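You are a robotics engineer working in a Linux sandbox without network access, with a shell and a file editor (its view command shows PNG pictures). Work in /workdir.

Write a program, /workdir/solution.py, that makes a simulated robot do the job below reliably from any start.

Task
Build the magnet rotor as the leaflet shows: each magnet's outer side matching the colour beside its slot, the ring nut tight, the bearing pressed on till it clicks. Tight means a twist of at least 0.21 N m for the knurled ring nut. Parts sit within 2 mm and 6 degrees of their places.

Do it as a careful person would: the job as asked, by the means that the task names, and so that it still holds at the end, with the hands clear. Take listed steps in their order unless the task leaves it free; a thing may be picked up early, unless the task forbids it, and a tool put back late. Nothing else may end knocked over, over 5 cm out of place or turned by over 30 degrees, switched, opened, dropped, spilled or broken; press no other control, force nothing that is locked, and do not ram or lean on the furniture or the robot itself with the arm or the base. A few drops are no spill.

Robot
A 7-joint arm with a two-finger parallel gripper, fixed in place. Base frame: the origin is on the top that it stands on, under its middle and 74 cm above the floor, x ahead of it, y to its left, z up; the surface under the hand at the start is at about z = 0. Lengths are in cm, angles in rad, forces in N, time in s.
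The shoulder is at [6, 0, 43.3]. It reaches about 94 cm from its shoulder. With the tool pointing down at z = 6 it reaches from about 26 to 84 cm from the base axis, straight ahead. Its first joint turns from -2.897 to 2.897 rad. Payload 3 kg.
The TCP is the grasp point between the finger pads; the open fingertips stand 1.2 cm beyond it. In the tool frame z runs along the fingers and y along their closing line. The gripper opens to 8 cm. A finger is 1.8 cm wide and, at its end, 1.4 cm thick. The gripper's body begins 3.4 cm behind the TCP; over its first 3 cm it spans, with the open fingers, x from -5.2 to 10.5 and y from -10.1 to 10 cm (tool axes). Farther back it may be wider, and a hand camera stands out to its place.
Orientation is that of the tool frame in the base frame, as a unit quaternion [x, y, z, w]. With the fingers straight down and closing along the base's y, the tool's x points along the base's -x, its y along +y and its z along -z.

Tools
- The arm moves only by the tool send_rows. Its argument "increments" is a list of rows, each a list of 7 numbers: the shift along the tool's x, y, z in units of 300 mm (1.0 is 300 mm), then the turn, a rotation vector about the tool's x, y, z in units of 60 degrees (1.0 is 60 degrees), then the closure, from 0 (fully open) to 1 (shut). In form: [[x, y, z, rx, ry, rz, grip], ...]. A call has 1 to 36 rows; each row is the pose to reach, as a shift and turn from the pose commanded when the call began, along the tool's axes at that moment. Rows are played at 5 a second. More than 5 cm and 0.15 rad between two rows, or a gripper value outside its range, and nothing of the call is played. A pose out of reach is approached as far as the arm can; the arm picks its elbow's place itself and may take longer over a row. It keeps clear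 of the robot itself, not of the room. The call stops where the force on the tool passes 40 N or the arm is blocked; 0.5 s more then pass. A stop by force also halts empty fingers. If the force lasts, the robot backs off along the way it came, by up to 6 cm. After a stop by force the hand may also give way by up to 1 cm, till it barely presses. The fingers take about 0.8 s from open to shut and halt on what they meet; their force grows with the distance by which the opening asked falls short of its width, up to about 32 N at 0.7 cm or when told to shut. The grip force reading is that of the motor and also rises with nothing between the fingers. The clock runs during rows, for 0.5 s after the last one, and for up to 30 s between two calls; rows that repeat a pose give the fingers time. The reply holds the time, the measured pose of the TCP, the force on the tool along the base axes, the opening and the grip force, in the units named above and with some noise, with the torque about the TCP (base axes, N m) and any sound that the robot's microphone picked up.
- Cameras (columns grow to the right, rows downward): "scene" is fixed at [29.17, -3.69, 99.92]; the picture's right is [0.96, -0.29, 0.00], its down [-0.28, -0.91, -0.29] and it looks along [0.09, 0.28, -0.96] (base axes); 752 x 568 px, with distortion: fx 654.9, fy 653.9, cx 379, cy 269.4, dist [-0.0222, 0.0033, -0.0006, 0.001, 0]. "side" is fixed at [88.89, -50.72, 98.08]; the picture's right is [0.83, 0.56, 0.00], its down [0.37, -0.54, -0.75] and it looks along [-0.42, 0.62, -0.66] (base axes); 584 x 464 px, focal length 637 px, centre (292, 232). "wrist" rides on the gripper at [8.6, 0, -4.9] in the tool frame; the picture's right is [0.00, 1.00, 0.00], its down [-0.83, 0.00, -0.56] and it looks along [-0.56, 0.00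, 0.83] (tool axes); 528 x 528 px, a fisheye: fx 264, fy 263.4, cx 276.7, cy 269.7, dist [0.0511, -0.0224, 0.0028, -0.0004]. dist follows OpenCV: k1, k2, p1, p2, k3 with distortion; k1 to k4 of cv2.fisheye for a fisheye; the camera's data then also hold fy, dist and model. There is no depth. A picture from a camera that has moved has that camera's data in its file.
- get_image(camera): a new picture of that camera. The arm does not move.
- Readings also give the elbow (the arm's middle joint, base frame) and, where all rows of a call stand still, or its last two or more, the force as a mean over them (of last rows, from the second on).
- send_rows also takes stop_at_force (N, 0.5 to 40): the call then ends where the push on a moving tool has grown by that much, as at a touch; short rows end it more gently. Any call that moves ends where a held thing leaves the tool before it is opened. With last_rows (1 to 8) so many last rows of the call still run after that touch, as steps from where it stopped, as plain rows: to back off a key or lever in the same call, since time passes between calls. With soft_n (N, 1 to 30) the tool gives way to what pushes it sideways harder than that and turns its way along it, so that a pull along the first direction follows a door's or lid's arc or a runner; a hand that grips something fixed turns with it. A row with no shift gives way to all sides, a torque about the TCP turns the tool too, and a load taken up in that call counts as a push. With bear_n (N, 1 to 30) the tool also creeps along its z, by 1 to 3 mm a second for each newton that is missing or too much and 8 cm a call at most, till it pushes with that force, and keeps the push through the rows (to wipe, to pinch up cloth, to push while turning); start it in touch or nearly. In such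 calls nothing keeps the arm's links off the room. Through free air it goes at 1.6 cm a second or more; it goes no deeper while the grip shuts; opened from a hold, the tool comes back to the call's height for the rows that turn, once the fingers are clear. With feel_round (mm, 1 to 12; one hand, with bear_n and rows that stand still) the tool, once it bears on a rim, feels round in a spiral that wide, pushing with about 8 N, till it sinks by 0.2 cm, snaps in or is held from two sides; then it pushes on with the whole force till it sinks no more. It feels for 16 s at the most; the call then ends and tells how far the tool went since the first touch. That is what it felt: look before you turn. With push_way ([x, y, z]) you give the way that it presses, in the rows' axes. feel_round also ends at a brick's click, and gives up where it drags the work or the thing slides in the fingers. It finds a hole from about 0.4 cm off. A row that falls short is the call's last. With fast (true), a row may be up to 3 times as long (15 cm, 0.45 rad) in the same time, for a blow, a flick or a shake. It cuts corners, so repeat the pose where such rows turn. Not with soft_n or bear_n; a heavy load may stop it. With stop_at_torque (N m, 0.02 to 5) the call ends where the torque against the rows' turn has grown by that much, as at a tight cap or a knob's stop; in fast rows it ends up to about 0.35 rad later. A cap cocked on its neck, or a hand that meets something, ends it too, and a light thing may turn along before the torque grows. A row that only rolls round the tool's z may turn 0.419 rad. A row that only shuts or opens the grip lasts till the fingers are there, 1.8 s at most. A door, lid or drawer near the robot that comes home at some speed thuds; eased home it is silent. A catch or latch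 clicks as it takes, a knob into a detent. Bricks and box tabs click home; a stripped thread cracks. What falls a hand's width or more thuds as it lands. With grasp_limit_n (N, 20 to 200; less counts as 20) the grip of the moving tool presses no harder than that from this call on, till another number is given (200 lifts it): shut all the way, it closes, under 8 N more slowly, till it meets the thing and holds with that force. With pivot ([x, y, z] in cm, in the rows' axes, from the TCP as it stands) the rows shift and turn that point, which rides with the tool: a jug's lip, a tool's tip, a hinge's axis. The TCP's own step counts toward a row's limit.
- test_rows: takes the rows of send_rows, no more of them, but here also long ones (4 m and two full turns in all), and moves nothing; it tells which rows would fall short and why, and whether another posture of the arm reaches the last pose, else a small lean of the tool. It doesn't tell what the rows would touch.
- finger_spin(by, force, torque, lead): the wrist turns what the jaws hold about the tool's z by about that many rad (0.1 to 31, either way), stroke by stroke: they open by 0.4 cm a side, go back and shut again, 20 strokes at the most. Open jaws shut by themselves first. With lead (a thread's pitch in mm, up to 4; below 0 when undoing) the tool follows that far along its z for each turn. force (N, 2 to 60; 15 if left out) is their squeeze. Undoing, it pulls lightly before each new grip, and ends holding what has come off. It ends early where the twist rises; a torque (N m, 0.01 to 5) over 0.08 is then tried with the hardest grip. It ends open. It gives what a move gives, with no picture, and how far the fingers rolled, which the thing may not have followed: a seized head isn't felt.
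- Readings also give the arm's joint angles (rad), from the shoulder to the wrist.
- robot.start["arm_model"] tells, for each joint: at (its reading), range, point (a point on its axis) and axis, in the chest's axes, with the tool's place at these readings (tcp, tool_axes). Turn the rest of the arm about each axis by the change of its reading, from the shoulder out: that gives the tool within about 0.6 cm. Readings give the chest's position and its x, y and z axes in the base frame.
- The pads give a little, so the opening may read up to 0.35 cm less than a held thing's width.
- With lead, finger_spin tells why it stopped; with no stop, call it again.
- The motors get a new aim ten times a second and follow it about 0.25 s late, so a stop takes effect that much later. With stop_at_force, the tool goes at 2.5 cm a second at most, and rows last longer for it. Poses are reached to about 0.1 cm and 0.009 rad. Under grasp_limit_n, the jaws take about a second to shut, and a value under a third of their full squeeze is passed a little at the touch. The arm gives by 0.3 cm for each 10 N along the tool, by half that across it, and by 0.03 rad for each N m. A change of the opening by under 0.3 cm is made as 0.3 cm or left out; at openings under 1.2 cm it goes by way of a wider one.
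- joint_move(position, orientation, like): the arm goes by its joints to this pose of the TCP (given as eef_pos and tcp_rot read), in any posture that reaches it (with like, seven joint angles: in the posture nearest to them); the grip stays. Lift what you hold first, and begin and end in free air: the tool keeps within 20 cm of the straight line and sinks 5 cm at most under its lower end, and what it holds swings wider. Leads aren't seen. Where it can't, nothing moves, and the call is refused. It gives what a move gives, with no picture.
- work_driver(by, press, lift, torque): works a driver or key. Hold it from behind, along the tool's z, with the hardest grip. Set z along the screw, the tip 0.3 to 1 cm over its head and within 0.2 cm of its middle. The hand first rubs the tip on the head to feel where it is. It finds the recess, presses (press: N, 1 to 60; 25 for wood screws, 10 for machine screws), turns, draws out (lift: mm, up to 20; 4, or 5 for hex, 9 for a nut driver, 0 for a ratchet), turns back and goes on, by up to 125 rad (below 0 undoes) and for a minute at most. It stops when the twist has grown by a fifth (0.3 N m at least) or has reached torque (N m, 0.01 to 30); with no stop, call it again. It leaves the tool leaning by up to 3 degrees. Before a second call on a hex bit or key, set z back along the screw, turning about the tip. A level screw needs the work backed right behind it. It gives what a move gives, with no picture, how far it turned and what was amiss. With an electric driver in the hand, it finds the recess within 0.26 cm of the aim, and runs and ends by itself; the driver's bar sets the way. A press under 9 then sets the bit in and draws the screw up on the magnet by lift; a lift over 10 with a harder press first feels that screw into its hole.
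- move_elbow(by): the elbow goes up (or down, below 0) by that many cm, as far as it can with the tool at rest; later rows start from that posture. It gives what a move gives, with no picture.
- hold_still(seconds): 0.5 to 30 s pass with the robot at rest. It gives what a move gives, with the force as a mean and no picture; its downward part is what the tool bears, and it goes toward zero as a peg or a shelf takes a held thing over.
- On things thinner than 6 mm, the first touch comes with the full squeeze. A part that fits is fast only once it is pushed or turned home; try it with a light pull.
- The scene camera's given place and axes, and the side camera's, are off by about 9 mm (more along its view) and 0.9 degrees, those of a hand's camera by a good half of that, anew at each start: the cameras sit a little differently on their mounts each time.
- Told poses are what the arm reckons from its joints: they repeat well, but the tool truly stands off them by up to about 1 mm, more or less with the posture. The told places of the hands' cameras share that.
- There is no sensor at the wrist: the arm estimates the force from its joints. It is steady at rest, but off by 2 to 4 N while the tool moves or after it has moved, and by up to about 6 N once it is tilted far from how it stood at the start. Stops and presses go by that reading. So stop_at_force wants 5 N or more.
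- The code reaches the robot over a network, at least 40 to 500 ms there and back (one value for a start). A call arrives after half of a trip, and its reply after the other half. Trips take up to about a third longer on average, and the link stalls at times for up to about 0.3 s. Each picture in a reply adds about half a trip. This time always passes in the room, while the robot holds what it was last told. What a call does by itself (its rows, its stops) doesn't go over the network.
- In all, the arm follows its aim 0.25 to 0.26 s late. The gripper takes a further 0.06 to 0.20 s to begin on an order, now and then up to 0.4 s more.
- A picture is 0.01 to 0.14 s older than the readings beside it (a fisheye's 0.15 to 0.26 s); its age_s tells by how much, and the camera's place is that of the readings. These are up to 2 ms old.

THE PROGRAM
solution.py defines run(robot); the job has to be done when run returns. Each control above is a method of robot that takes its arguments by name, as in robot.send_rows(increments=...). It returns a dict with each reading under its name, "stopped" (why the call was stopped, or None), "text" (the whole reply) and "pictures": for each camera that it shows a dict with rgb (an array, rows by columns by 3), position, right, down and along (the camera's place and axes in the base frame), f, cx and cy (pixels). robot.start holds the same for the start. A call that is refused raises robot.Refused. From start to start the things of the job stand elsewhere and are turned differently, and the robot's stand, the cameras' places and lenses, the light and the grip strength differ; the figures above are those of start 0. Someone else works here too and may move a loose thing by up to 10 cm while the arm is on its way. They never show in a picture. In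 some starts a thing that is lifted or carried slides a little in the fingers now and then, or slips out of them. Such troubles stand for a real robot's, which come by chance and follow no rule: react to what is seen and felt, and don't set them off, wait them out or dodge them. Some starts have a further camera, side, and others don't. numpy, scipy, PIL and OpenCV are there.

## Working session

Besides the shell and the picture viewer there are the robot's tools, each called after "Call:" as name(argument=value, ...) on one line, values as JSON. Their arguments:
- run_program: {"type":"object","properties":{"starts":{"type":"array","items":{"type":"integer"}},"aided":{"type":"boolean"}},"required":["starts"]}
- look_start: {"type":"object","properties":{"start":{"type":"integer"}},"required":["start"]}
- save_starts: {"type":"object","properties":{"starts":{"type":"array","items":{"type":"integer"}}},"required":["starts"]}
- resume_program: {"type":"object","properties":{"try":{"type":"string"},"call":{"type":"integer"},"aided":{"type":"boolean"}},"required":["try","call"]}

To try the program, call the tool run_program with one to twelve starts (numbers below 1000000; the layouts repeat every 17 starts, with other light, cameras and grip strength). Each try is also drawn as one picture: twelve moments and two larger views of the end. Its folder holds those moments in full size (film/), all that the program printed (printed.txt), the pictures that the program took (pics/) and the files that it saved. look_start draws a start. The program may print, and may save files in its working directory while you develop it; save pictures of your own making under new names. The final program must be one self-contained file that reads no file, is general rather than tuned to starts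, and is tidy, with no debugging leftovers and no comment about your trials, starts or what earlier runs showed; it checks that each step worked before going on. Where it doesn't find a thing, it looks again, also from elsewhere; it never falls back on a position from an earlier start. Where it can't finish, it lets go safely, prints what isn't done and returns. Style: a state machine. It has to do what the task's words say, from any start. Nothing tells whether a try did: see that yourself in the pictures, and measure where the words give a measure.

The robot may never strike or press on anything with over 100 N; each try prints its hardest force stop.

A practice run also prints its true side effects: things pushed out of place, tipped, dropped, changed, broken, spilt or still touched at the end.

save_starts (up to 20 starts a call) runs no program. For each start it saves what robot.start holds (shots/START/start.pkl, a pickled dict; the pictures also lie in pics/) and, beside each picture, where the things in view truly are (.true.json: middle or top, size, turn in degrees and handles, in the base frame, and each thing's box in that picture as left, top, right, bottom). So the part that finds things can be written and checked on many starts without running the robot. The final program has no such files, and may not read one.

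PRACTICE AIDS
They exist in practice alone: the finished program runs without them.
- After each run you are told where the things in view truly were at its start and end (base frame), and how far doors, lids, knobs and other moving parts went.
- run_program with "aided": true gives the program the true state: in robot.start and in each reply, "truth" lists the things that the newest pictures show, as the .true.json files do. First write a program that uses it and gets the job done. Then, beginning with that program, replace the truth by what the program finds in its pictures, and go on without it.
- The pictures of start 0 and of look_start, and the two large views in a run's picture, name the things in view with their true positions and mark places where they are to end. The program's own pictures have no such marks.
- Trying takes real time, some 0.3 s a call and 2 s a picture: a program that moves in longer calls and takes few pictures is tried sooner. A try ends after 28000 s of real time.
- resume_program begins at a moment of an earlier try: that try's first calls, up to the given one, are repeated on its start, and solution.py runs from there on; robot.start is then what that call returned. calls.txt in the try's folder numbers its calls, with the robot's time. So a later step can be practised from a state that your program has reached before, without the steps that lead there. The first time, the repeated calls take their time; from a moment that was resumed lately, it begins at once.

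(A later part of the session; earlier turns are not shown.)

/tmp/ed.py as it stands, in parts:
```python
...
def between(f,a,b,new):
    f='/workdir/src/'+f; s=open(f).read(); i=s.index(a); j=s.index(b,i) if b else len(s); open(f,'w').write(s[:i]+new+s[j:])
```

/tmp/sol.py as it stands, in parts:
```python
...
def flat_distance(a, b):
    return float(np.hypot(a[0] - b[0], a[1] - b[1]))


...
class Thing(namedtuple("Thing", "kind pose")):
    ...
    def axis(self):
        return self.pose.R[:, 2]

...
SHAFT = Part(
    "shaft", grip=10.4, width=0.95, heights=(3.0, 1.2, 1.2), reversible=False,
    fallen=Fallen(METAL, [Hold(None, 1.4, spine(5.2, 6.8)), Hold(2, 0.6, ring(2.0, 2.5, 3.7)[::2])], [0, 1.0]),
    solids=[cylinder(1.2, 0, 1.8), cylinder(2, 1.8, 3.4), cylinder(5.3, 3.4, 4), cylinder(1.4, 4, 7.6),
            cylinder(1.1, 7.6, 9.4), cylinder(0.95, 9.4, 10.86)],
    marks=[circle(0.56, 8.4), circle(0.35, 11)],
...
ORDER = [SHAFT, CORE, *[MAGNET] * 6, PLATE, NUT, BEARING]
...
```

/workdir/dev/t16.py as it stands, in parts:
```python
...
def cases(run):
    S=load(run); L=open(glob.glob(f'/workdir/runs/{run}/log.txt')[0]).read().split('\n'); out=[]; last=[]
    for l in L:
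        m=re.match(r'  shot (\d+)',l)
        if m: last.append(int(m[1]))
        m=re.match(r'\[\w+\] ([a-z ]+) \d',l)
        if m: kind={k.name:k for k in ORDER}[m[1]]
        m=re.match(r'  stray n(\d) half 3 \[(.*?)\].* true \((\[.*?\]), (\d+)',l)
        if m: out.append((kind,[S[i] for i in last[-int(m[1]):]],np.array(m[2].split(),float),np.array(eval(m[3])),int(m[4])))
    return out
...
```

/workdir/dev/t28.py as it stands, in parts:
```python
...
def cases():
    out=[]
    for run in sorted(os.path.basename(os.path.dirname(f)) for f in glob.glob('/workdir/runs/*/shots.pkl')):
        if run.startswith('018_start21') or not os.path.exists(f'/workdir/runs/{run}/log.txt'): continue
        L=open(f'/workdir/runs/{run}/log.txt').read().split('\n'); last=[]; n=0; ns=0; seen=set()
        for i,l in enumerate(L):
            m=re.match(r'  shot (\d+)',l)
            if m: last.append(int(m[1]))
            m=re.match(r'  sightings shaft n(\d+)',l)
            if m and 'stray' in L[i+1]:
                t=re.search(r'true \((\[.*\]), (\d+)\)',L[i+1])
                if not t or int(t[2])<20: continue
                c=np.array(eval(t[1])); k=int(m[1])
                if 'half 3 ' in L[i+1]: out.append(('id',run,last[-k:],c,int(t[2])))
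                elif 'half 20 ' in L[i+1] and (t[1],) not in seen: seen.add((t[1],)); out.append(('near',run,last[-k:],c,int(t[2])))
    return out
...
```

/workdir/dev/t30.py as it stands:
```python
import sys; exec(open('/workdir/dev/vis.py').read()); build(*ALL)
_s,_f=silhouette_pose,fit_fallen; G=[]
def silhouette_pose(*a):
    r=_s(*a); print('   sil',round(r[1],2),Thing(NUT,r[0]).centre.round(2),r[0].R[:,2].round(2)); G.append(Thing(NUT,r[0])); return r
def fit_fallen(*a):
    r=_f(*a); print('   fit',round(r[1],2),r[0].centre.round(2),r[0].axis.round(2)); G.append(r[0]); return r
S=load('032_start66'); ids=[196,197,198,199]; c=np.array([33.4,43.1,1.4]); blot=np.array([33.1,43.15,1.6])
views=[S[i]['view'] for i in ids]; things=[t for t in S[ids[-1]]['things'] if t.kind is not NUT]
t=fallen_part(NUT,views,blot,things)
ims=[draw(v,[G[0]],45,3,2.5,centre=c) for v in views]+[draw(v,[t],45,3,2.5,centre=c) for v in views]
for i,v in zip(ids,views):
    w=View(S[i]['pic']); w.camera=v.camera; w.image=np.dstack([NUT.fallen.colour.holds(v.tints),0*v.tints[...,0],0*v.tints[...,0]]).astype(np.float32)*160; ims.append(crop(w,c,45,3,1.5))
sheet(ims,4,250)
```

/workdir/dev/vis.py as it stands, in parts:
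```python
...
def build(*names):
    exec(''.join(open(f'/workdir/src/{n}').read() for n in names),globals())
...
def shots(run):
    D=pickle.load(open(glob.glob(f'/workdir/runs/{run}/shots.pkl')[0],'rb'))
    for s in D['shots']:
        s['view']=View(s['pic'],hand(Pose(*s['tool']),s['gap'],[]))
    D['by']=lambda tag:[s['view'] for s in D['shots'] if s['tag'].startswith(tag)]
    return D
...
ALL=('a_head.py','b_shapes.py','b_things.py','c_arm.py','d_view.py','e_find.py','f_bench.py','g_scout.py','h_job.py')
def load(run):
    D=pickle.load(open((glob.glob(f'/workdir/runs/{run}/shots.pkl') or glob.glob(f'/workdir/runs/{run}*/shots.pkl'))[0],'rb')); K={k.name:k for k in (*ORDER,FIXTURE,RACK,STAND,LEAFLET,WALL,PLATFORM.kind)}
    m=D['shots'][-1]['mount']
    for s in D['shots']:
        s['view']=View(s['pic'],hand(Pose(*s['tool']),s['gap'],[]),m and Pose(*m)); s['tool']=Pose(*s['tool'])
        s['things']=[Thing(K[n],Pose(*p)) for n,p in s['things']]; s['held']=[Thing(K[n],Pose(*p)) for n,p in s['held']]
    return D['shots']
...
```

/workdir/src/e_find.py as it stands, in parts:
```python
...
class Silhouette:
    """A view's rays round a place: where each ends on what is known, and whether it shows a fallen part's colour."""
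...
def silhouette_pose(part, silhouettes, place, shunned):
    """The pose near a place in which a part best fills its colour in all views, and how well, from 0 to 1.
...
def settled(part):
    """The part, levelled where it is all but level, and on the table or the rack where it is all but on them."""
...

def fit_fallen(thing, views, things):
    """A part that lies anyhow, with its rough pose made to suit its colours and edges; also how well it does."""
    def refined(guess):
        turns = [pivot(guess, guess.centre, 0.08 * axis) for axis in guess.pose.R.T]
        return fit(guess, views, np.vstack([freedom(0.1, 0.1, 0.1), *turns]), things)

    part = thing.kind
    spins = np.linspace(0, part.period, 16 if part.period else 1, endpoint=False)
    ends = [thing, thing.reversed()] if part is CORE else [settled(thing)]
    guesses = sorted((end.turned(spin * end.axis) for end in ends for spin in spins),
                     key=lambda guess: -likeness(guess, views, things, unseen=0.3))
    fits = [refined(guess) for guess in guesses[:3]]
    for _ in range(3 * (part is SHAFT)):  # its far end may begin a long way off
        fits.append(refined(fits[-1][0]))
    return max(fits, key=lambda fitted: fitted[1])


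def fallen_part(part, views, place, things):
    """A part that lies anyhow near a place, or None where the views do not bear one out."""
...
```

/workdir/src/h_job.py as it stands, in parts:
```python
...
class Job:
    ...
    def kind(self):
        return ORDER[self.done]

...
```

View /workdir/pics/a.png

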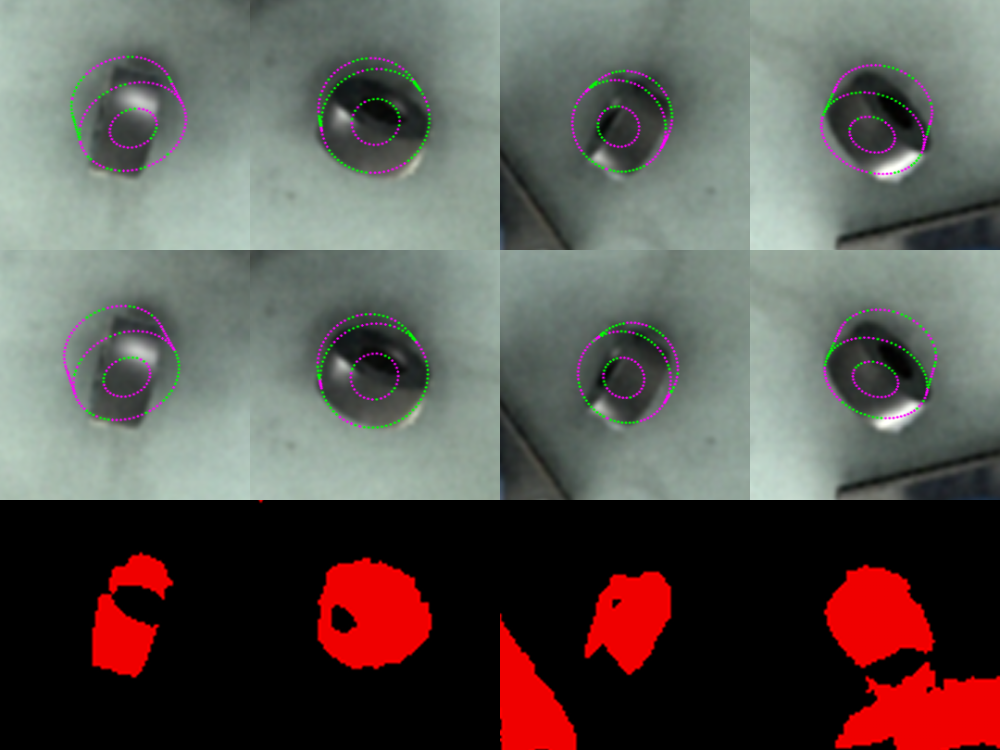

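```bash
cd /workdir; python - <<'E'
exec(open('/tmp/ed.py').read())
between('e_find.py', 'def fallen_part(', None, '''def fallen_part(part, views, place, things):
    """A part that lies anyhow near a place, or None where the views do not bear one out."""
    silhouettes, shunned = [Silhouette(view, part, place, things) for view in views], []
    best, best_quality = None, 0.3
    for _ in range(5 if part is SHAFT else 3):
        pose, overlap = silhouette_pose(part, silhouettes, place, shunned)
        if overlap < 0.32:
            break
        thing, quality = fit_fallen(Thing(part, pose), views, things)
        if quality > best_quality:
            best, best_quality = settled(thing), quality
        if quality > 0.45:
            break
        shunned += [side * pose.R[:, 2] for side in ((1,) if part is SHAFT else (1, -1))]
    return best
''')
E
python dev/t30.py
cat > dev/t31.py <<'E'
# offline: all recorded identifications of fallen parts other than the shaft
import sys; exec(open('/workdir/dev/vis.py').read()); build(*ALL)
import os, multiprocessing as mp
K={k.name:k for k in ORDER}
def job(run):
    L=open(f'/workdir/runs/{run}/log.txt').read().split('\n'); last=[]; out=[]; S=None; D=None
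    for i,l in enumerate(L):
        m=re.match(r'  shot (\d+)',l)
        if m: last.append(int(m[1]))
        m=re.match(r'\[search\] (\D+) \d',l)
        if m: kind=K[m[1]]
        m=re.match(r'  stray n(\d) half 3 \[(.*?)\]',l)
        if m and kind is not SHAFT:
            S=S or load(run); ids=last[-int(m[1]):]; blot=np.array(m[2].split(),float); s=S[ids[-1]]
            T=[t for t in s['truth'] or [] if t['name'].split()[-1]==kind.name.split()[-1]]
            t=min(T,key=lambda t:flat_distance(t['centre'],blot),default=None); there=t and flat_distance(t['centre'],blot)<3
            Q=[]; f0=globals()['fit_fallen']
            def ff(*a):
                r=f0(*a); Q.append(round(r[1],2)); return r
            globals()['fit_fallen']=ff
            p=fallen_part(kind,[S[k]['view'] for k in ids],blot,s['things']); globals()['fit_fallen']=f0
            if not there: out.append((not p,f'{run} {ids[0]} {kind.name} FALSE {Q}')); continue
            e=p and np.linalg.norm(p.centre-t['centre']); tl=p and np.degrees(np.arccos(abs(p.axis[2]))); tt=min(t['tilt'],180-t['tilt'])
            out.append((bool(p and e<0.35 and abs(tl-tt)<12),f"{run} {ids[0]} {kind.name} tilt {tt} got {p and (round(float(e),2),round(tl))} {Q}"))
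    return out
runs=sorted(os.path.basename(os.path.dirname(f)) for f in glob.glob('/workdir/runs/0[23]*/shots.pkl'))
with mp.Pool(2) as pool: R=[r for o in pool.map(job,runs,chunksize=1) for r in o]
for ok,s in R:
    if not ok or s.count(',',s.index('['))>0: print('ok ' if ok else 'BAD',s)
print(sum(ok for ok,_ in R),'/',len(R))
E
OMP_NUM_THREADS=1 timeout 560 python dev/t31.py | tail -45
```

```text
   sil 0.64 [33.49 43.04  1.  ] [ 0.13  0.22 -0.97]
   fit 0.33 [33.5  43.22  0.88] [ 0.14  0.27 -0.95]
   sil 0.63 [33.49 43.11  1.32] [ 0.27  0.96 -0.02]
   fit 0.73 [33.48 43.15  1.4 ] [0.28 0.96 0.  ]/workdir/dev/t31.py:23: RuntimeWarning: invalid value encountered in arccos
  e=p and np.linalg.norm(p.centre-t['centre']); tl=p and np.degrees(np.arccos(abs(p.axis[2]))); tt=min(t['tilt'],180-t['tilt'])
/workdir/dev/t31.py:23: RuntimeWarning: invalid value encountered in arccos
  e=p and np.linalg.norm(p.centre-t['centre']); tl=p and np.degrees(np.arccos(abs(p.axis[2]))); tt=min(t['tilt'],180-t['tilt'])
multiprocessing.pool.RemoteTraceback: 
"""
Traceback (most recent call last):
  File "/workdir/dev/t31.py", line 24, in job
    out.append((bool(p and e<0.35 and abs(tl-tt)<12),f"{run} {ids[0]} {kind.name} tilt {tt} got {p and (round(float(e),2),round(tl))} {Q}"))
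                                                                                                                          ~~~~~^^^^
ValueError: cannot convert float NaN to integer
"""

The above exception was the direct cause of the following exception:

Traceback (most recent call last):
  File "/workdir/dev/t31.py", line 27, in <module>
    with mp.Pool(2) as pool: R=[r for o in pool.map(job,runs,chunksize=1) for r in o]
                                           ~~~~~~~~^^^^^^^^^^^^^^^^^^^^^^
ValueError: cannot convert float NaN to integer
```

```bash
cd /workdir && cat dev/mk.sh && dev/mk.sh final && wc -l solution.py && python3 -m pyflakes solution.py; awk 'length>120{print FILENAME": "FNR}' solution.py; grep -n "open(\|savez\|imwrite\|truth\|pickle" solution.py; cp solution.py /tmp/final_033.py
```

```text
#!/bin/bash
# usage: mk.sh [dev|final] [extra dev files]
cd /workdir
cat src/[a-h]_*.py > /tmp/sol.py
if [ "$1" = dev ]; then
  shift
  echo "STATES = [n for n in 'survey choose search approach grasp carry mount inspect tighten press accept recover finish give_up set_down try_thread'.split() if hasattr(Job, n)]" >> /tmp/sol.py
  cat dev/log.py "$@" >> /tmp/sol.py
fi
cp /tmp/sol.py solution.py; python -m pyflakes solution.py 2>/dev/null | head; python -c "import ast;ast.parse(open('solution.py').read())"; wc -l solution.py
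1989 solution.py
1989 solution.py
python3.13: No module named pyflakes
```

Call:
run_program(starts=[120,121,122,123,124,125,126,127,128,129,130,131], aided=false)

```text
start 120: the program ran to its end; ended at 1001 s after 471 calls; force stops 0; side effects: none; picture: runs/033_start120/film.png
truly, at the start (base frame, cm): rotor shaft middle [30.4, -12.0, 5.5], turned -73.0 degrees; balancing plate middle [30.2, 0.0, 0.4], turned 58.0 degrees; slotted rotor core middle [26.6, -22.0, 1.5], turned -85.0 degrees; rotor magnet middle [21.0, -50.0, 1.9], turned -90.0 degrees; rotor magnet middle [21.0, -53.2, 1.9], turned 90.0 degrees; rotor magnet middle [21.0, -56.4, 1.9], turned 90.0 degrees; rotor magnet middle [21.0, -59.6, 1.9], turned -90.0 degrees; rotor magnet middle [21.0, -62.8, 1.9], turned 90.0 degrees; rotor magnet middle [21.0, -66.0, 1.9], turned -90.0 degrees; knurled ring nut middle [22.5, -40.7, 0.6], turned 147.0 degrees; rotor bearing middle [38.9, -58.8, 0.4], turned 3.0 degrees
truly, at the end (base frame, cm): rotor shaft middle [24.0, -35.0, 6.7], turned -92.0 degrees; balancing plate middle [24.0, -35.0, 8.6], turned -4.0 degrees; slotted rotor core middle [24.0, -35.0, 6.7], turned -152.0 degrees; rotor magnet middle [22.1, -36.0, 6.7], turned -152.0 degrees; rotor magnet middle [25.8, -34.0, 6.7], turned -152.0 degrees; rotor magnet middle [24.0, -32.9, 6.7], turned 88.0 degrees; rotor magnet middle [25.7, -36.1, 6.7], turned -32.0 degrees; rotor magnet middle [23.9, -37.1, 6.7], turned 88.0 degrees; rotor magnet middle [22.2, -33.9, 6.7], turned -32.0 degrees; knurled ring nut middle [24.0, -35.0, 9.6], turned 144.0 degrees; rotor bearing middle [24.0, -35.0, 11.0], turned 4.0 degrees; leaflet middle [55.8, -36.9, 13.3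], turned -84.0 degrees
mount: the shaft does not go on
mount: the shaft does not go on
mount: the shaft does not go on
mount: the shaft does not go on
The rotor is built.

start 121: the program ran to its end; ended at 986 s after 490 calls; force stops 0; side effects: none; picture: runs/033_start121/film.png
truly, at the start (base frame, cm): rotor shaft middle [22.2, 31.3, 5.5], turned -141.0 degrees; balancing plate middle [9.6, 37.1, 0.4], turned 99.0 degrees; slotted rotor core middle [55.8, 20.9, 1.5], turned 26.0 degrees; rotor magnet middle [55.0, 31.0, 1.9], turned 0.0 degrees; rotor magnet middle [58.2, 31.0, 1.9], turned -180.0 degrees; rotor magnet middle [61.4, 31.0, 1.9], turned -180.0 degrees; rotor magnet middle [64.6, 31.0, 1.9], turned 0.0 degrees; rotor magnet middle [67.8, 31.0, 1.9], turned -180.0 degrees; rotor magnet middle [71.0, 31.0, 1.9], turned 0.0 degrees; knurled ring nut middle [56.9, 41.2, 0.6], turned -167.0 degrees; rotor bearing middle [63.2, 42.8, 0.4], turned -151.0 degrees
truly, at the end (base frame, cm): rotor shaft middle [40.0, 34.0, 6.7], turned 178.0 degrees; balancing plate middle [40.0, 34.1, 8.6], turned 37.0 degrees; slotted rotor core middle [40.0, 34.0, 6.7], turned 61.0 degrees; rotor magnet middle [41.0, 32.2, 6.7], turned -59.0 degrees; rotor magnet middle [38.9, 35.9, 6.7], turned -59.0 degrees; rotor magnet middle [42.0, 34.1, 6.7], turned -179.0 degrees; rotor magnet middle [39.0, 32.2, 6.7], turned 61.0 degrees; rotor magnet middle [37.9, 34.0, 6.7], turned -179.0 degrees; rotor magnet middle [41.0, 35.9, 6.7], turned 60.0 degrees; knurled ring nut middle [40.0, 34.0, 9.6], turned -171.0 degrees; rotor bearing middle [40.0, 34.0, 11.0], turned 179.0 degrees; leaflet middle [49.5, 59.8, 13.3], turned 3.0 degrees
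carry: the arm was stopped: the held thing left the tool; the commanded pose is now the measured one
set_down: the arm can't reach its aim
The rotor is built.

start 122: the program ran to its end; ended at 1147 s after 652 calls; force stops 0; side effects: none; picture: runs/033_start122/film.png
truly, at the start (base frame, cm): rotor shaft middle [20.9, 32.6, 5.5], turned 102.0 degrees; balancing plate middle [33.3, 8.1, 0.4], turned 128.0 degrees; slotted rotor core middle [58.0, 14.7, 1.5], turned -69.0 degrees; rotor magnet middle [65.0, 21.0, 1.9], turned 0.0 degrees; rotor magnet middle [68.2, 21.0, 1.9], turned -180.0 degrees; rotor magnet middle [71.4, 21.0, 1.9], turned -180.0 degrees; rotor magnet middle [74.6, 21.0, 1.9], turned 0.0 degrees; rotor magnet middle [77.8, 21.0, 1.9], turned -180.0 degrees; rotor magnet middle [81.0, 21.0, 1.9], turned 0.0 degrees; knurled ring nut middle [60.7, 38.1, 0.6], turned 93.0 degrees; rotor bearing middle [71.8, 28.7, 0.4], turned 67.0 degrees; leaflet middle [55.2, 56.1, 13.3], turned 5.0 degrees
truly, at the end (base frame, cm): rotor shaft middle [50.0, 24.0, 6.7], turned -179.0 degrees; balancing plate middle [50.0, 24.0, 8.6], turned 131.0 degrees; slotted rotor core middle [50.0, 24.0, 6.7], turned -58.0 degrees; rotor magnet middle [49.0, 22.2, 6.7], turned 62.0 degrees; rotor magnet middle [48.9, 25.8, 6.7], turned -58.0 degrees; rotor magnet middle [47.9, 24.0, 6.7], turned -178.0 degrees; rotor magnet middle [51.1, 22.2, 6.7], turned -58.0 degrees; rotor magnet middle [52.1, 24.1, 6.7], turned -178.0 degrees; rotor magnet middle [51.0, 25.9, 6.7], turned 62.0 degrees; knurled ring nut middle [50.0, 24.0, 9.6], turned 65.0 degrees; rotor bearing middle [50.0, 24.0, 11.0], turned 130.0 degrees; leaflet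 middle [55.2, 56.1, 13.3], turned 5.0 degrees
carry: the arm was stopped: stopped in row 4: the held thing left the tool; the commanded pose is now the measured one
carry: the arm was stopped: stopped in row 4: the held thing left the tool; the commanded pose is now the measured one
mount: the bearing does not go on
carry: the bearing is not in the fingers as it was taken
carry: the bearing is not in the fingers as it was taken
The rotor is built.

start 123: the program ran to its end; ended at 710 s after 347 calls; force stops 0; side effects: none; picture: runs/033_start123/film.png
truly, at the start (base frame, cm): rotor shaft middle [40.5, 19.5, 5.5], turned -150.0 degrees; balancing plate middle [10.2, 34.6, 0.4], turned -1.0 degrees; slotted rotor core middle [57.2, 42.7, 1.5], turned -81.0 degrees; rotor magnet middle [55.0, 31.0, 1.9], turned 0.0 degrees; rotor magnet middle [58.2, 31.0, 1.9], turned -180.0 degrees; rotor magnet middle [61.4, 31.0, 1.9], turned -180.0 degrees; rotor magnet middle [64.6, 31.0, 1.9], turned 0.0 degrees; rotor magnet middle [67.8, 31.0, 1.9], turned -180.0 degrees; rotor magnet middle [71.0, 31.0, 1.9], turned 0.0 degrees; knurled ring nut middle [49.3, 37.6, 0.6], turned -30.0 degrees; rotor bearing middle [70.6, 36.6, 0.4], turned -32.0 degrees; leaflet middle [51.9, 57.9, 13.3], turned 1.0 degrees
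truly, at the end (base frame, cm): rotor shaft middle [40.0, 34.0, 6.7], turned -3.0 degrees; balancing plate middle [40.0, 34.0, 8.6], turned -64.0 degrees; slotted rotor core middle [40.0, 34.0, 6.7], turned -124.0 degrees; rotor magnet middle [39.1, 35.9, 6.7], turned 116.0 degrees; rotor magnet middle [40.9, 32.1, 6.7], turned 116.0 degrees; rotor magnet middle [38.8, 32.2, 6.7], turned -124.0 degrees; rotor magnet middle [37.9, 34.1, 6.7], turned -4.0 degrees; rotor magnet middle [41.1, 35.7, 6.7], turned -124.0 degrees; rotor magnet middle [42.1, 33.9, 6.7], turned -4.0 degrees; knurled ring nut middle [40.0, 34.0, 9.6], turned -64.0 degrees; rotor bearing middle [40.0, 34.0, 11.0], turned -62.0 degrees; leaflet middle [51.9, 57.9, 13.3], turned 1.0 degrees
The rotor is built.

start 124: the program ran to its end; ended at 833 s after 407 calls; force stops 0; side effects: none; picture: runs/033_start124/film.png
truly, at the start (base frame, cm): rotor shaft middle [44.9, 5.0, 5.5], turned -154.0 degrees; balancing plate middle [57.0, 5.6, 0.4], turned -60.0 degrees; slotted rotor core middle [37.8, 16.0, 1.5], turned 163.0 degrees; rotor magnet middle [60.8, -17.0, 1.9], turned -45.0 degrees; rotor magnet middle [63.1, -19.2, 1.9], turned 135.0 degrees; rotor magnet middle [65.3, -21.5, 1.9], turned 135.0 degrees; rotor magnet middle [67.6, -23.8, 1.9], turned -45.0 degrees; rotor magnet middle [69.9, -26.0, 1.9], turned 135.0 degrees; rotor magnet middle [72.1, -28.3, 1.9], turned -45.0 degrees; knurled ring nut middle [59.6, -10.1, 0.6], turned -131.0 degrees; rotor bearing middle [76.1, -13.1, 0.4], turned -19.0 degrees; leaflet middle [81.4, 6.8, 13.3], turned -49.0 degrees
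truly, at the end (base frame, cm): rotor shaft middle [52.3, -4.3, 6.7], turned 134.0 degrees; balancing plate middle [52.3, -4.3, 8.6], turned -75.0 degrees; slotted rotor core middle [52.3, -4.3, 6.7], turned 133.0 degrees; rotor magnet middle [52.9, -2.3, 6.7], turned -107.0 degrees; rotor magnet middle [51.7, -6.3, 6.7], turned -107.0 degrees; rotor magnet middle [50.9, -2.7, 6.7], turned 133.0 degrees; rotor magnet middle [54.4, -3.8, 6.7], turned 13.0 degrees; rotor magnet middle [53.7, -5.8, 6.7], turned 133.0 degrees; rotor magnet middle [50.3, -4.7, 6.7], turned 13.0 degrees; knurled ring nut middle [52.3, -4.3, 9.6], turned 120.0 degrees; rotor bearing middle [52.3, -4.3, 11.0], turned -35.0 degrees; leaflet middle [81.4, 6.8, 13.3], turned -49.0 degrees
The rotor is built.

start 125: the program ran to its end; ended at 1177 s after 633 calls; force stops 1, the hardest at 40 N; side effects: none; picture: runs/033_start125/film.png
truly, at the start (base frame, cm): rotor shaft middle [35.8, 43.3, 5.5], turned -173.0 degrees; balancing plate middle [27.5, 33.1, 0.4], turned 134.0 degrees; slotted rotor core middle [29.1, 20.4, 1.5], turned 173.0 degrees; rotor magnet middle [55.0, 31.0, 1.9], turned 0.0 degrees; rotor magnet middle [58.2, 31.0, 1.9], turned -180.0 degrees; rotor magnet middle [61.4, 31.0, 1.9], turned -180.0 degrees; rotor magnet middle [64.6, 31.0, 1.9], turned 0.0 degrees; rotor magnet middle [67.8, 31.0, 1.9], turned -180.0 degrees; rotor magnet middle [71.0, 31.0, 1.9], turned 0.0 degrees; knurled ring nut middle [45.7, 45.3, 0.6], turned -27.0 degrees; rotor bearing middle [59.1, 50.8, 0.4], turned -60.0 degrees; leaflet middle [31.3, 60.9, 13.3], turned 5.0 degrees
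truly, at the end (base frame, cm): rotor shaft middle [40.0, 34.0, 6.7], turned -180.0 degrees; balancing plate middle [40.0, 34.0, 8.6], turned 130.0 degrees; slotted rotor core middle [40.0, 34.0, 6.7], turned -177.0 degrees; rotor magnet middle [40.9, 35.8, 6.7], turned 62.0 degrees; rotor magnet middle [41.1, 32.2, 6.7], turned -57.0 degrees; rotor magnet middle [37.9, 33.9, 6.7], turned -177.0 degrees; rotor magnet middle [39.1, 32.1, 6.7], turned 63.0 degrees; rotor magnet middle [42.1, 34.1, 6.7], turned -177.0 degrees; rotor magnet middle [38.9, 35.8, 6.7], turned -57.0 degrees; knurled ring nut middle [40.0, 34.0, 9.6], turned -88.0 degrees; rotor bearing middle [40.0, 34.0, 11.0], turned -17.0 degrees; leaflet middle [31.3, 60.9, 13.3], turned 5.0 degrees
inspect: the magnet does not show on the rotor
carry: the arm was stopped: stopped in row 5: the held thing left the tool; the commanded pose is now the measured one
carry: the arm was stopped: stopped in row 5: the held thing left the tool; the commanded pose is now the measured one
The rotor is built.

start 126: the program ran to its end; ended at 870 s after 406 calls; force stops 0; side effects: none; picture: runs/033_start126/film.png
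truly, at the start (base frame, cm): rotor shaft middle [31.2, 42.2, 5.5], turned 23.0 degrees; balancing plate middle [17.0, 24.5, 0.4], turned -10.0 degrees; slotted rotor core middle [33.6, 14.0, 1.5], turned 162.0 degrees; rotor magnet middle [45.0, 26.0, 1.9], turned 0.0 degrees; rotor magnet middle [48.2, 26.0, 1.9], turned -180.0 degrees; rotor magnet middle [51.4, 26.0, 1.9], turned -180.0 degrees; rotor magnet middle [54.6, 26.0, 1.9], turned 0.0 degrees; rotor magnet middle [57.8, 26.0, 1.9], turned -180.0 degrees; rotor magnet middle [61.0, 26.0, 1.9], turned 0.0 degrees; knurled ring nut middle [40.8, 36.4, 0.6], turned 113.0 degrees; rotor bearing middle [48.7, 35.3, 0.4], turned 97.0 degrees
truly, at the end (base frame, cm): rotor shaft middle [30.0, 29.0, 6.7], turned -3.0 degrees; balancing plate middle [30.0, 29.0, 8.6], turned 50.0 degrees; slotted rotor core middle [30.0, 29.0, 6.7], turned 179.0 degrees; rotor magnet middle [31.0, 27.1, 6.7], turned -61.0 degrees; rotor magnet middle [29.0, 30.8, 6.7], turned -60.0 degrees; rotor magnet middle [27.9, 29.0, 6.7], turned 179.0 degrees; rotor magnet middle [28.9, 27.2, 6.7], turned 59.0 degrees; rotor magnet middle [32.1, 29.0, 6.7], turned 179.0 degrees; rotor magnet middle [31.0, 30.8, 6.7], turned 60.0 degrees; knurled ring nut middle [30.0, 29.0, 9.6], turned 81.0 degrees; rotor bearing middle [30.0, 29.0, 11.0], turned 97.0 degrees; leaflet middle [33.1, 59.8, 13.3], turned 4.0 degrees
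approach: the core is not where it was
The rotor is built.

start 127: the program ran to its end; ended at 813 s after 360 calls; force stops 0; side effects: none; picture: runs/033_start127/film.png
truly, at the start (base frame, cm): rotor shaft middle [53.5, -4.1, 5.5], turned 153.0 degrees; balancing plate middle [33.9, 22.6, 0.4], turned -63.0 degrees; slotted rotor core middle [33.7, -7.6, 1.5], turned 147.0 degrees; rotor magnet middle [53.7, -24.0, 1.9], turned -45.0 degrees; rotor magnet middle [56.0, -26.3, 1.9], turned 135.0 degrees; rotor magnet middle [58.3, -28.6, 1.9], turned 135.0 degrees; rotor magnet middle [60.5, -30.8, 1.9], turned -45.0 degrees; rotor magnet middle [62.8, -33.1, 1.9], turned 135.0 degrees; rotor magnet middle [65.1, -35.4, 1.9], turned -45.0 degrees; knurled ring nut middle [63.2, -21.2, 0.6], turned -52.0 degrees; rotor bearing middle [72.7, -20.6, 0.4], turned -87.0 degrees
truly, at the end (base frame, cm): rotor shaft middle [45.2, -11.3, 6.7], turned 133.0 degrees; balancing plate middle [45.3, -11.3, 8.6], turned -139.0 degrees; slotted rotor core middle [45.2, -11.3, 6.7], turned 133.0 degrees; rotor magnet middle [44.7, -13.3, 6.7], turned -107.0 degrees; rotor magnet middle [45.8, -9.3, 6.7], turned -107.0 degrees; rotor magnet middle [46.7, -12.8, 6.7], turned 133.0 degrees; rotor magnet middle [47.3, -10.8, 6.7], turned 15.0 degrees; rotor magnet middle [43.8, -9.8, 6.7], turned 133.0 degrees; rotor magnet middle [43.2, -11.8, 6.7], turned 14.0 degrees; knurled ring nut middle [45.2, -11.3, 9.6], turned -71.0 degrees; rotor bearing middle [45.2, -11.3, 11.0], turned -131.0 degrees; leaflet middle [71.0, 8.1, 13.3], turned -52.0 degrees
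The rotor is built.

start 128: the program ran to its end; ended at 835 s after 441 calls; force stops 0; side effects: none; picture: runs/033_start128/film.png
truly, at the start (base frame, cm): rotor shaft middle [21.3, 33.9, 5.5], turned -126.0 degrees; balancing plate middle [9.7, 48.3, 0.4], turned 36.0 degrees; slotted rotor core middle [37.0, 21.9, 1.5], turned 106.0 degrees; rotor magnet middle [55.0, 31.0, 1.9], turned 0.0 degrees; rotor magnet middle [58.2, 31.0, 1.9], turned -180.0 degrees; rotor magnet middle [61.4, 31.0, 1.9], turned -180.0 degrees; rotor magnet middle [64.6, 31.0, 1.9], turned 0.0 degrees; rotor magnet middle [67.8, 31.0, 1.9], turned -180.0 degrees; rotor magnet middle [71.0, 31.0, 1.9], turned 0.0 degrees; knurled ring nut middle [46.8, 33.0, 0.6], turned -59.0 degrees; rotor bearing middle [56.8, 40.5, 0.4], turned 101.0 degrees
truly, at the end (base frame, cm): rotor shaft middle [40.0, 34.0, 6.7], turned 178.0 degrees; balancing plate middle [40.0, 34.0, 8.6], turned -26.0 degrees; slotted rotor core middle [40.0, 34.0, 6.7], turned 119.0 degrees; rotor magnet middle [42.1, 34.0, 6.7], turned -1.0 degrees; rotor magnet middle [41.0, 32.1, 6.7], turned 119.0 degrees; rotor magnet middle [38.9, 32.2, 6.7], turned -120.0 degrees; rotor magnet middle [37.9, 34.0, 6.7], turned -1.0 degrees; rotor magnet middle [41.0, 35.8, 6.7], turned -121.0 degrees; rotor magnet middle [38.9, 35.8, 6.7], turned 119.0 degrees; knurled ring nut middle [40.0, 34.0, 9.6], turned -62.0 degrees; rotor bearing middle [40.0, 34.0, 11.0], turned 101.0 degrees; leaflet middle [36.2, 66.6, 13.3], turned 1.0 degrees
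carry: the arm was stopped: the held thing left the tool; the commanded pose is now the measured one
The rotor is built.

start 129: the program ran to its end; ended at 745 s after 348 calls; force stops 0; side effects: none; picture: runs/033_start129/film.png
truly, at the start (base frame, cm): rotor shaft middle [48.2, -19.6, 5.5], turned -115.0 degrees; balancing plate middle [37.0, 13.4, 0.4], turned 131.0 degrees; slotted rotor core middle [27.8, 6.1, 1.5], turned 20.0 degrees; rotor magnet middle [60.8, -17.0, 1.9], turned -45.0 degrees; rotor magnet middle [63.1, -19.2, 1.9], turned 135.0 degrees; rotor magnet middle [65.3, -21.5, 1.9], turned 135.0 degrees; rotor magnet middle [67.6, -23.8, 1.9], turned -45.0 degrees; rotor magnet middle [69.9, -26.0, 1.9], turned 135.0 degrees; rotor magnet middle [72.1, -28.3, 1.9], turned -45.0 degrees; knurled ring nut middle [65.2, -4.0, 0.6], turned 112.0 degrees; rotor bearing middle [74.0, -4.1, 0.4], turned -90.0 degrees; leaflet middle [78.5, 13.1, 13.3], turned -51.0 degrees
truly, at the end (base frame, cm): rotor shaft middle [52.3, -4.3, 6.7], turned -47.0 degrees; balancing plate middle [52.3, -4.3, 8.6], turned 85.0 degrees; slotted rotor core middle [52.3, -4.3, 6.7], turned 13.0 degrees; rotor magnet middle [52.9, -2.3, 6.7], turned -107.0 degrees; rotor magnet middle [51.7, -6.3, 6.7], turned -107.0 degrees; rotor magnet middle [50.9, -2.7, 6.7], turned 133.0 degrees; rotor magnet middle [54.4, -3.8, 6.7], turned 13.0 degrees; rotor magnet middle [53.7, -5.8, 6.7], turned 133.0 degrees; rotor magnet middle [50.3, -4.8, 6.7], turned 13.0 degrees; knurled ring nut middle [52.3, -4.3, 9.6], turned 123.0 degrees; rotor bearing middle [52.3, -4.3, 11.0], turned -135.0 degrees; leaflet middle [78.5, 13.1, 13.3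], turned -51.0 degrees
The rotor is built.

start 130: the program ran to its end; ended at 762 s after 418 calls; force stops 0; side effects: none; picture: runs/033_start130/film.png
truly, at the start (base frame, cm): rotor shaft middle [38.5, 36.3, 5.5], turned -135.0 degrees; balancing plate middle [47.6, 20.2, 0.4], turned 75.0 degrees; slotted rotor core middle [32.6, 23.1, 1.5], turned 165.0 degrees; rotor magnet middle [52.3, 39.6, 1.9], turned 45.0 degrees; rotor magnet middle [54.6, 41.9, 1.9], turned -135.0 degrees; rotor magnet middle [56.9, 44.1, 1.9], turned -135.0 degrees; rotor magnet middle [59.1, 46.4, 1.9], turned 45.0 degrees; rotor magnet middle [61.4, 48.6, 1.9], turned -135.0 degrees; rotor magnet middle [63.6, 50.9, 1.9], turned 45.0 degrees; knurled ring nut middle [42.1, 41.1, 0.6], turned -39.0 degrees; rotor bearing middle [55.4, 57.3, 0.4], turned -125.0 degrees; leaflet middle [18.3, 49.7, 13.3], turned 32.0 degrees
truly, at the end (base frame, cm): rotor shaft middle [39.6, 31.1, 6.7], turned -136.0 degrees; balancing plate middle [39.6, 31.1, 8.6], turned 120.0 degrees; slotted rotor core middle [39.6, 31.1, 6.7], turned 166.0 degrees; rotor magnet middle [39.0, 33.1, 6.7], turned -74.0 degrees; rotor magnet middle [40.2, 29.0, 6.7], turned -74.0 degrees; rotor magnet middle [41.6, 30.6, 6.7], turned 165.0 degrees; rotor magnet middle [38.1, 29.6, 6.7], turned 46.0 degrees; rotor magnet middle [37.6, 31.6, 6.7], turned 166.0 degrees; rotor magnet middle [41.0, 32.6, 6.7], turned 45.0 degrees; knurled ring nut middle [39.6, 31.1, 9.6], turned -26.0 degrees; rotor bearing middle [39.6, 31.1, 11.0], turned -141.0 degrees; leaflet middle [18.3, 49.7, 13.3], turned 32.0 degrees
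The rotor is built.

start 131: the program ran to its end; ended at 817 s after 411 calls; force stops 0; side effects: none; picture: runs/033_start131/film.png
truly, at the start (base frame, cm): rotor shaft middle [19.1, -41.8, 5.5], turned -52.0 degrees; balancing plate middle [20.2, -29.5, 0.4], turned -166.0 degrees; slotted rotor core middle [24.3, -20.0, 1.5], turned 63.0 degrees; rotor magnet middle [31.0, -55.0, 1.9], turned -90.0 degrees; rotor magnet middle [31.0, -58.2, 1.9], turned 90.0 degrees; rotor magnet middle [31.0, -61.4, 1.9], turned 90.0 degrees; rotor magnet middle [31.0, -64.6, 1.9], turned -90.0 degrees; rotor magnet middle [31.0, -67.8, 1.9], turned 90.0 degrees; rotor magnet middle [31.0, -71.0, 1.9], turned -90.0 degrees; knurled ring nut middle [32.3, -46.6, 0.6], turned -16.0 degrees; rotor bearing middle [39.5, -55.2, 0.4], turned 47.0 degrees; leaflet middle [60.6, -33.9, 13.3], turned -82.0 degrees
truly, at the end (base frame, cm): rotor shaft middle [34.0, -40.0, 6.7], turned 87.0 degrees; balancing plate middle [34.0, -40.0, 8.6], turned -136.0 degrees; slotted rotor core middle [34.0, -40.0, 6.7], turned 29.0 degrees; rotor magnet middle [35.8, -39.0, 6.7], turned 29.0 degrees; rotor magnet middle [32.2, -41.0, 6.7], turned 29.0 degrees; rotor magnet middle [35.8, -41.1, 6.7], turned 149.0 degrees; rotor magnet middle [34.0, -42.1, 6.7], turned -91.0 degrees; rotor magnet middle [32.2, -38.9, 6.7], turned 150.0 degrees; rotor magnet middle [34.0, -37.9, 6.7], turned -91.0 degrees; knurled ring nut middle [34.0, -40.0, 9.6], turned -18.0 degrees; rotor bearing middle [34.0, -40.0, 11.0], turned 47.0 degrees; leaflet middle [60.6, -33.9, 13.3], turned -82.0 degrees
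approach: the plate is not where it was
The rotor is built.
```

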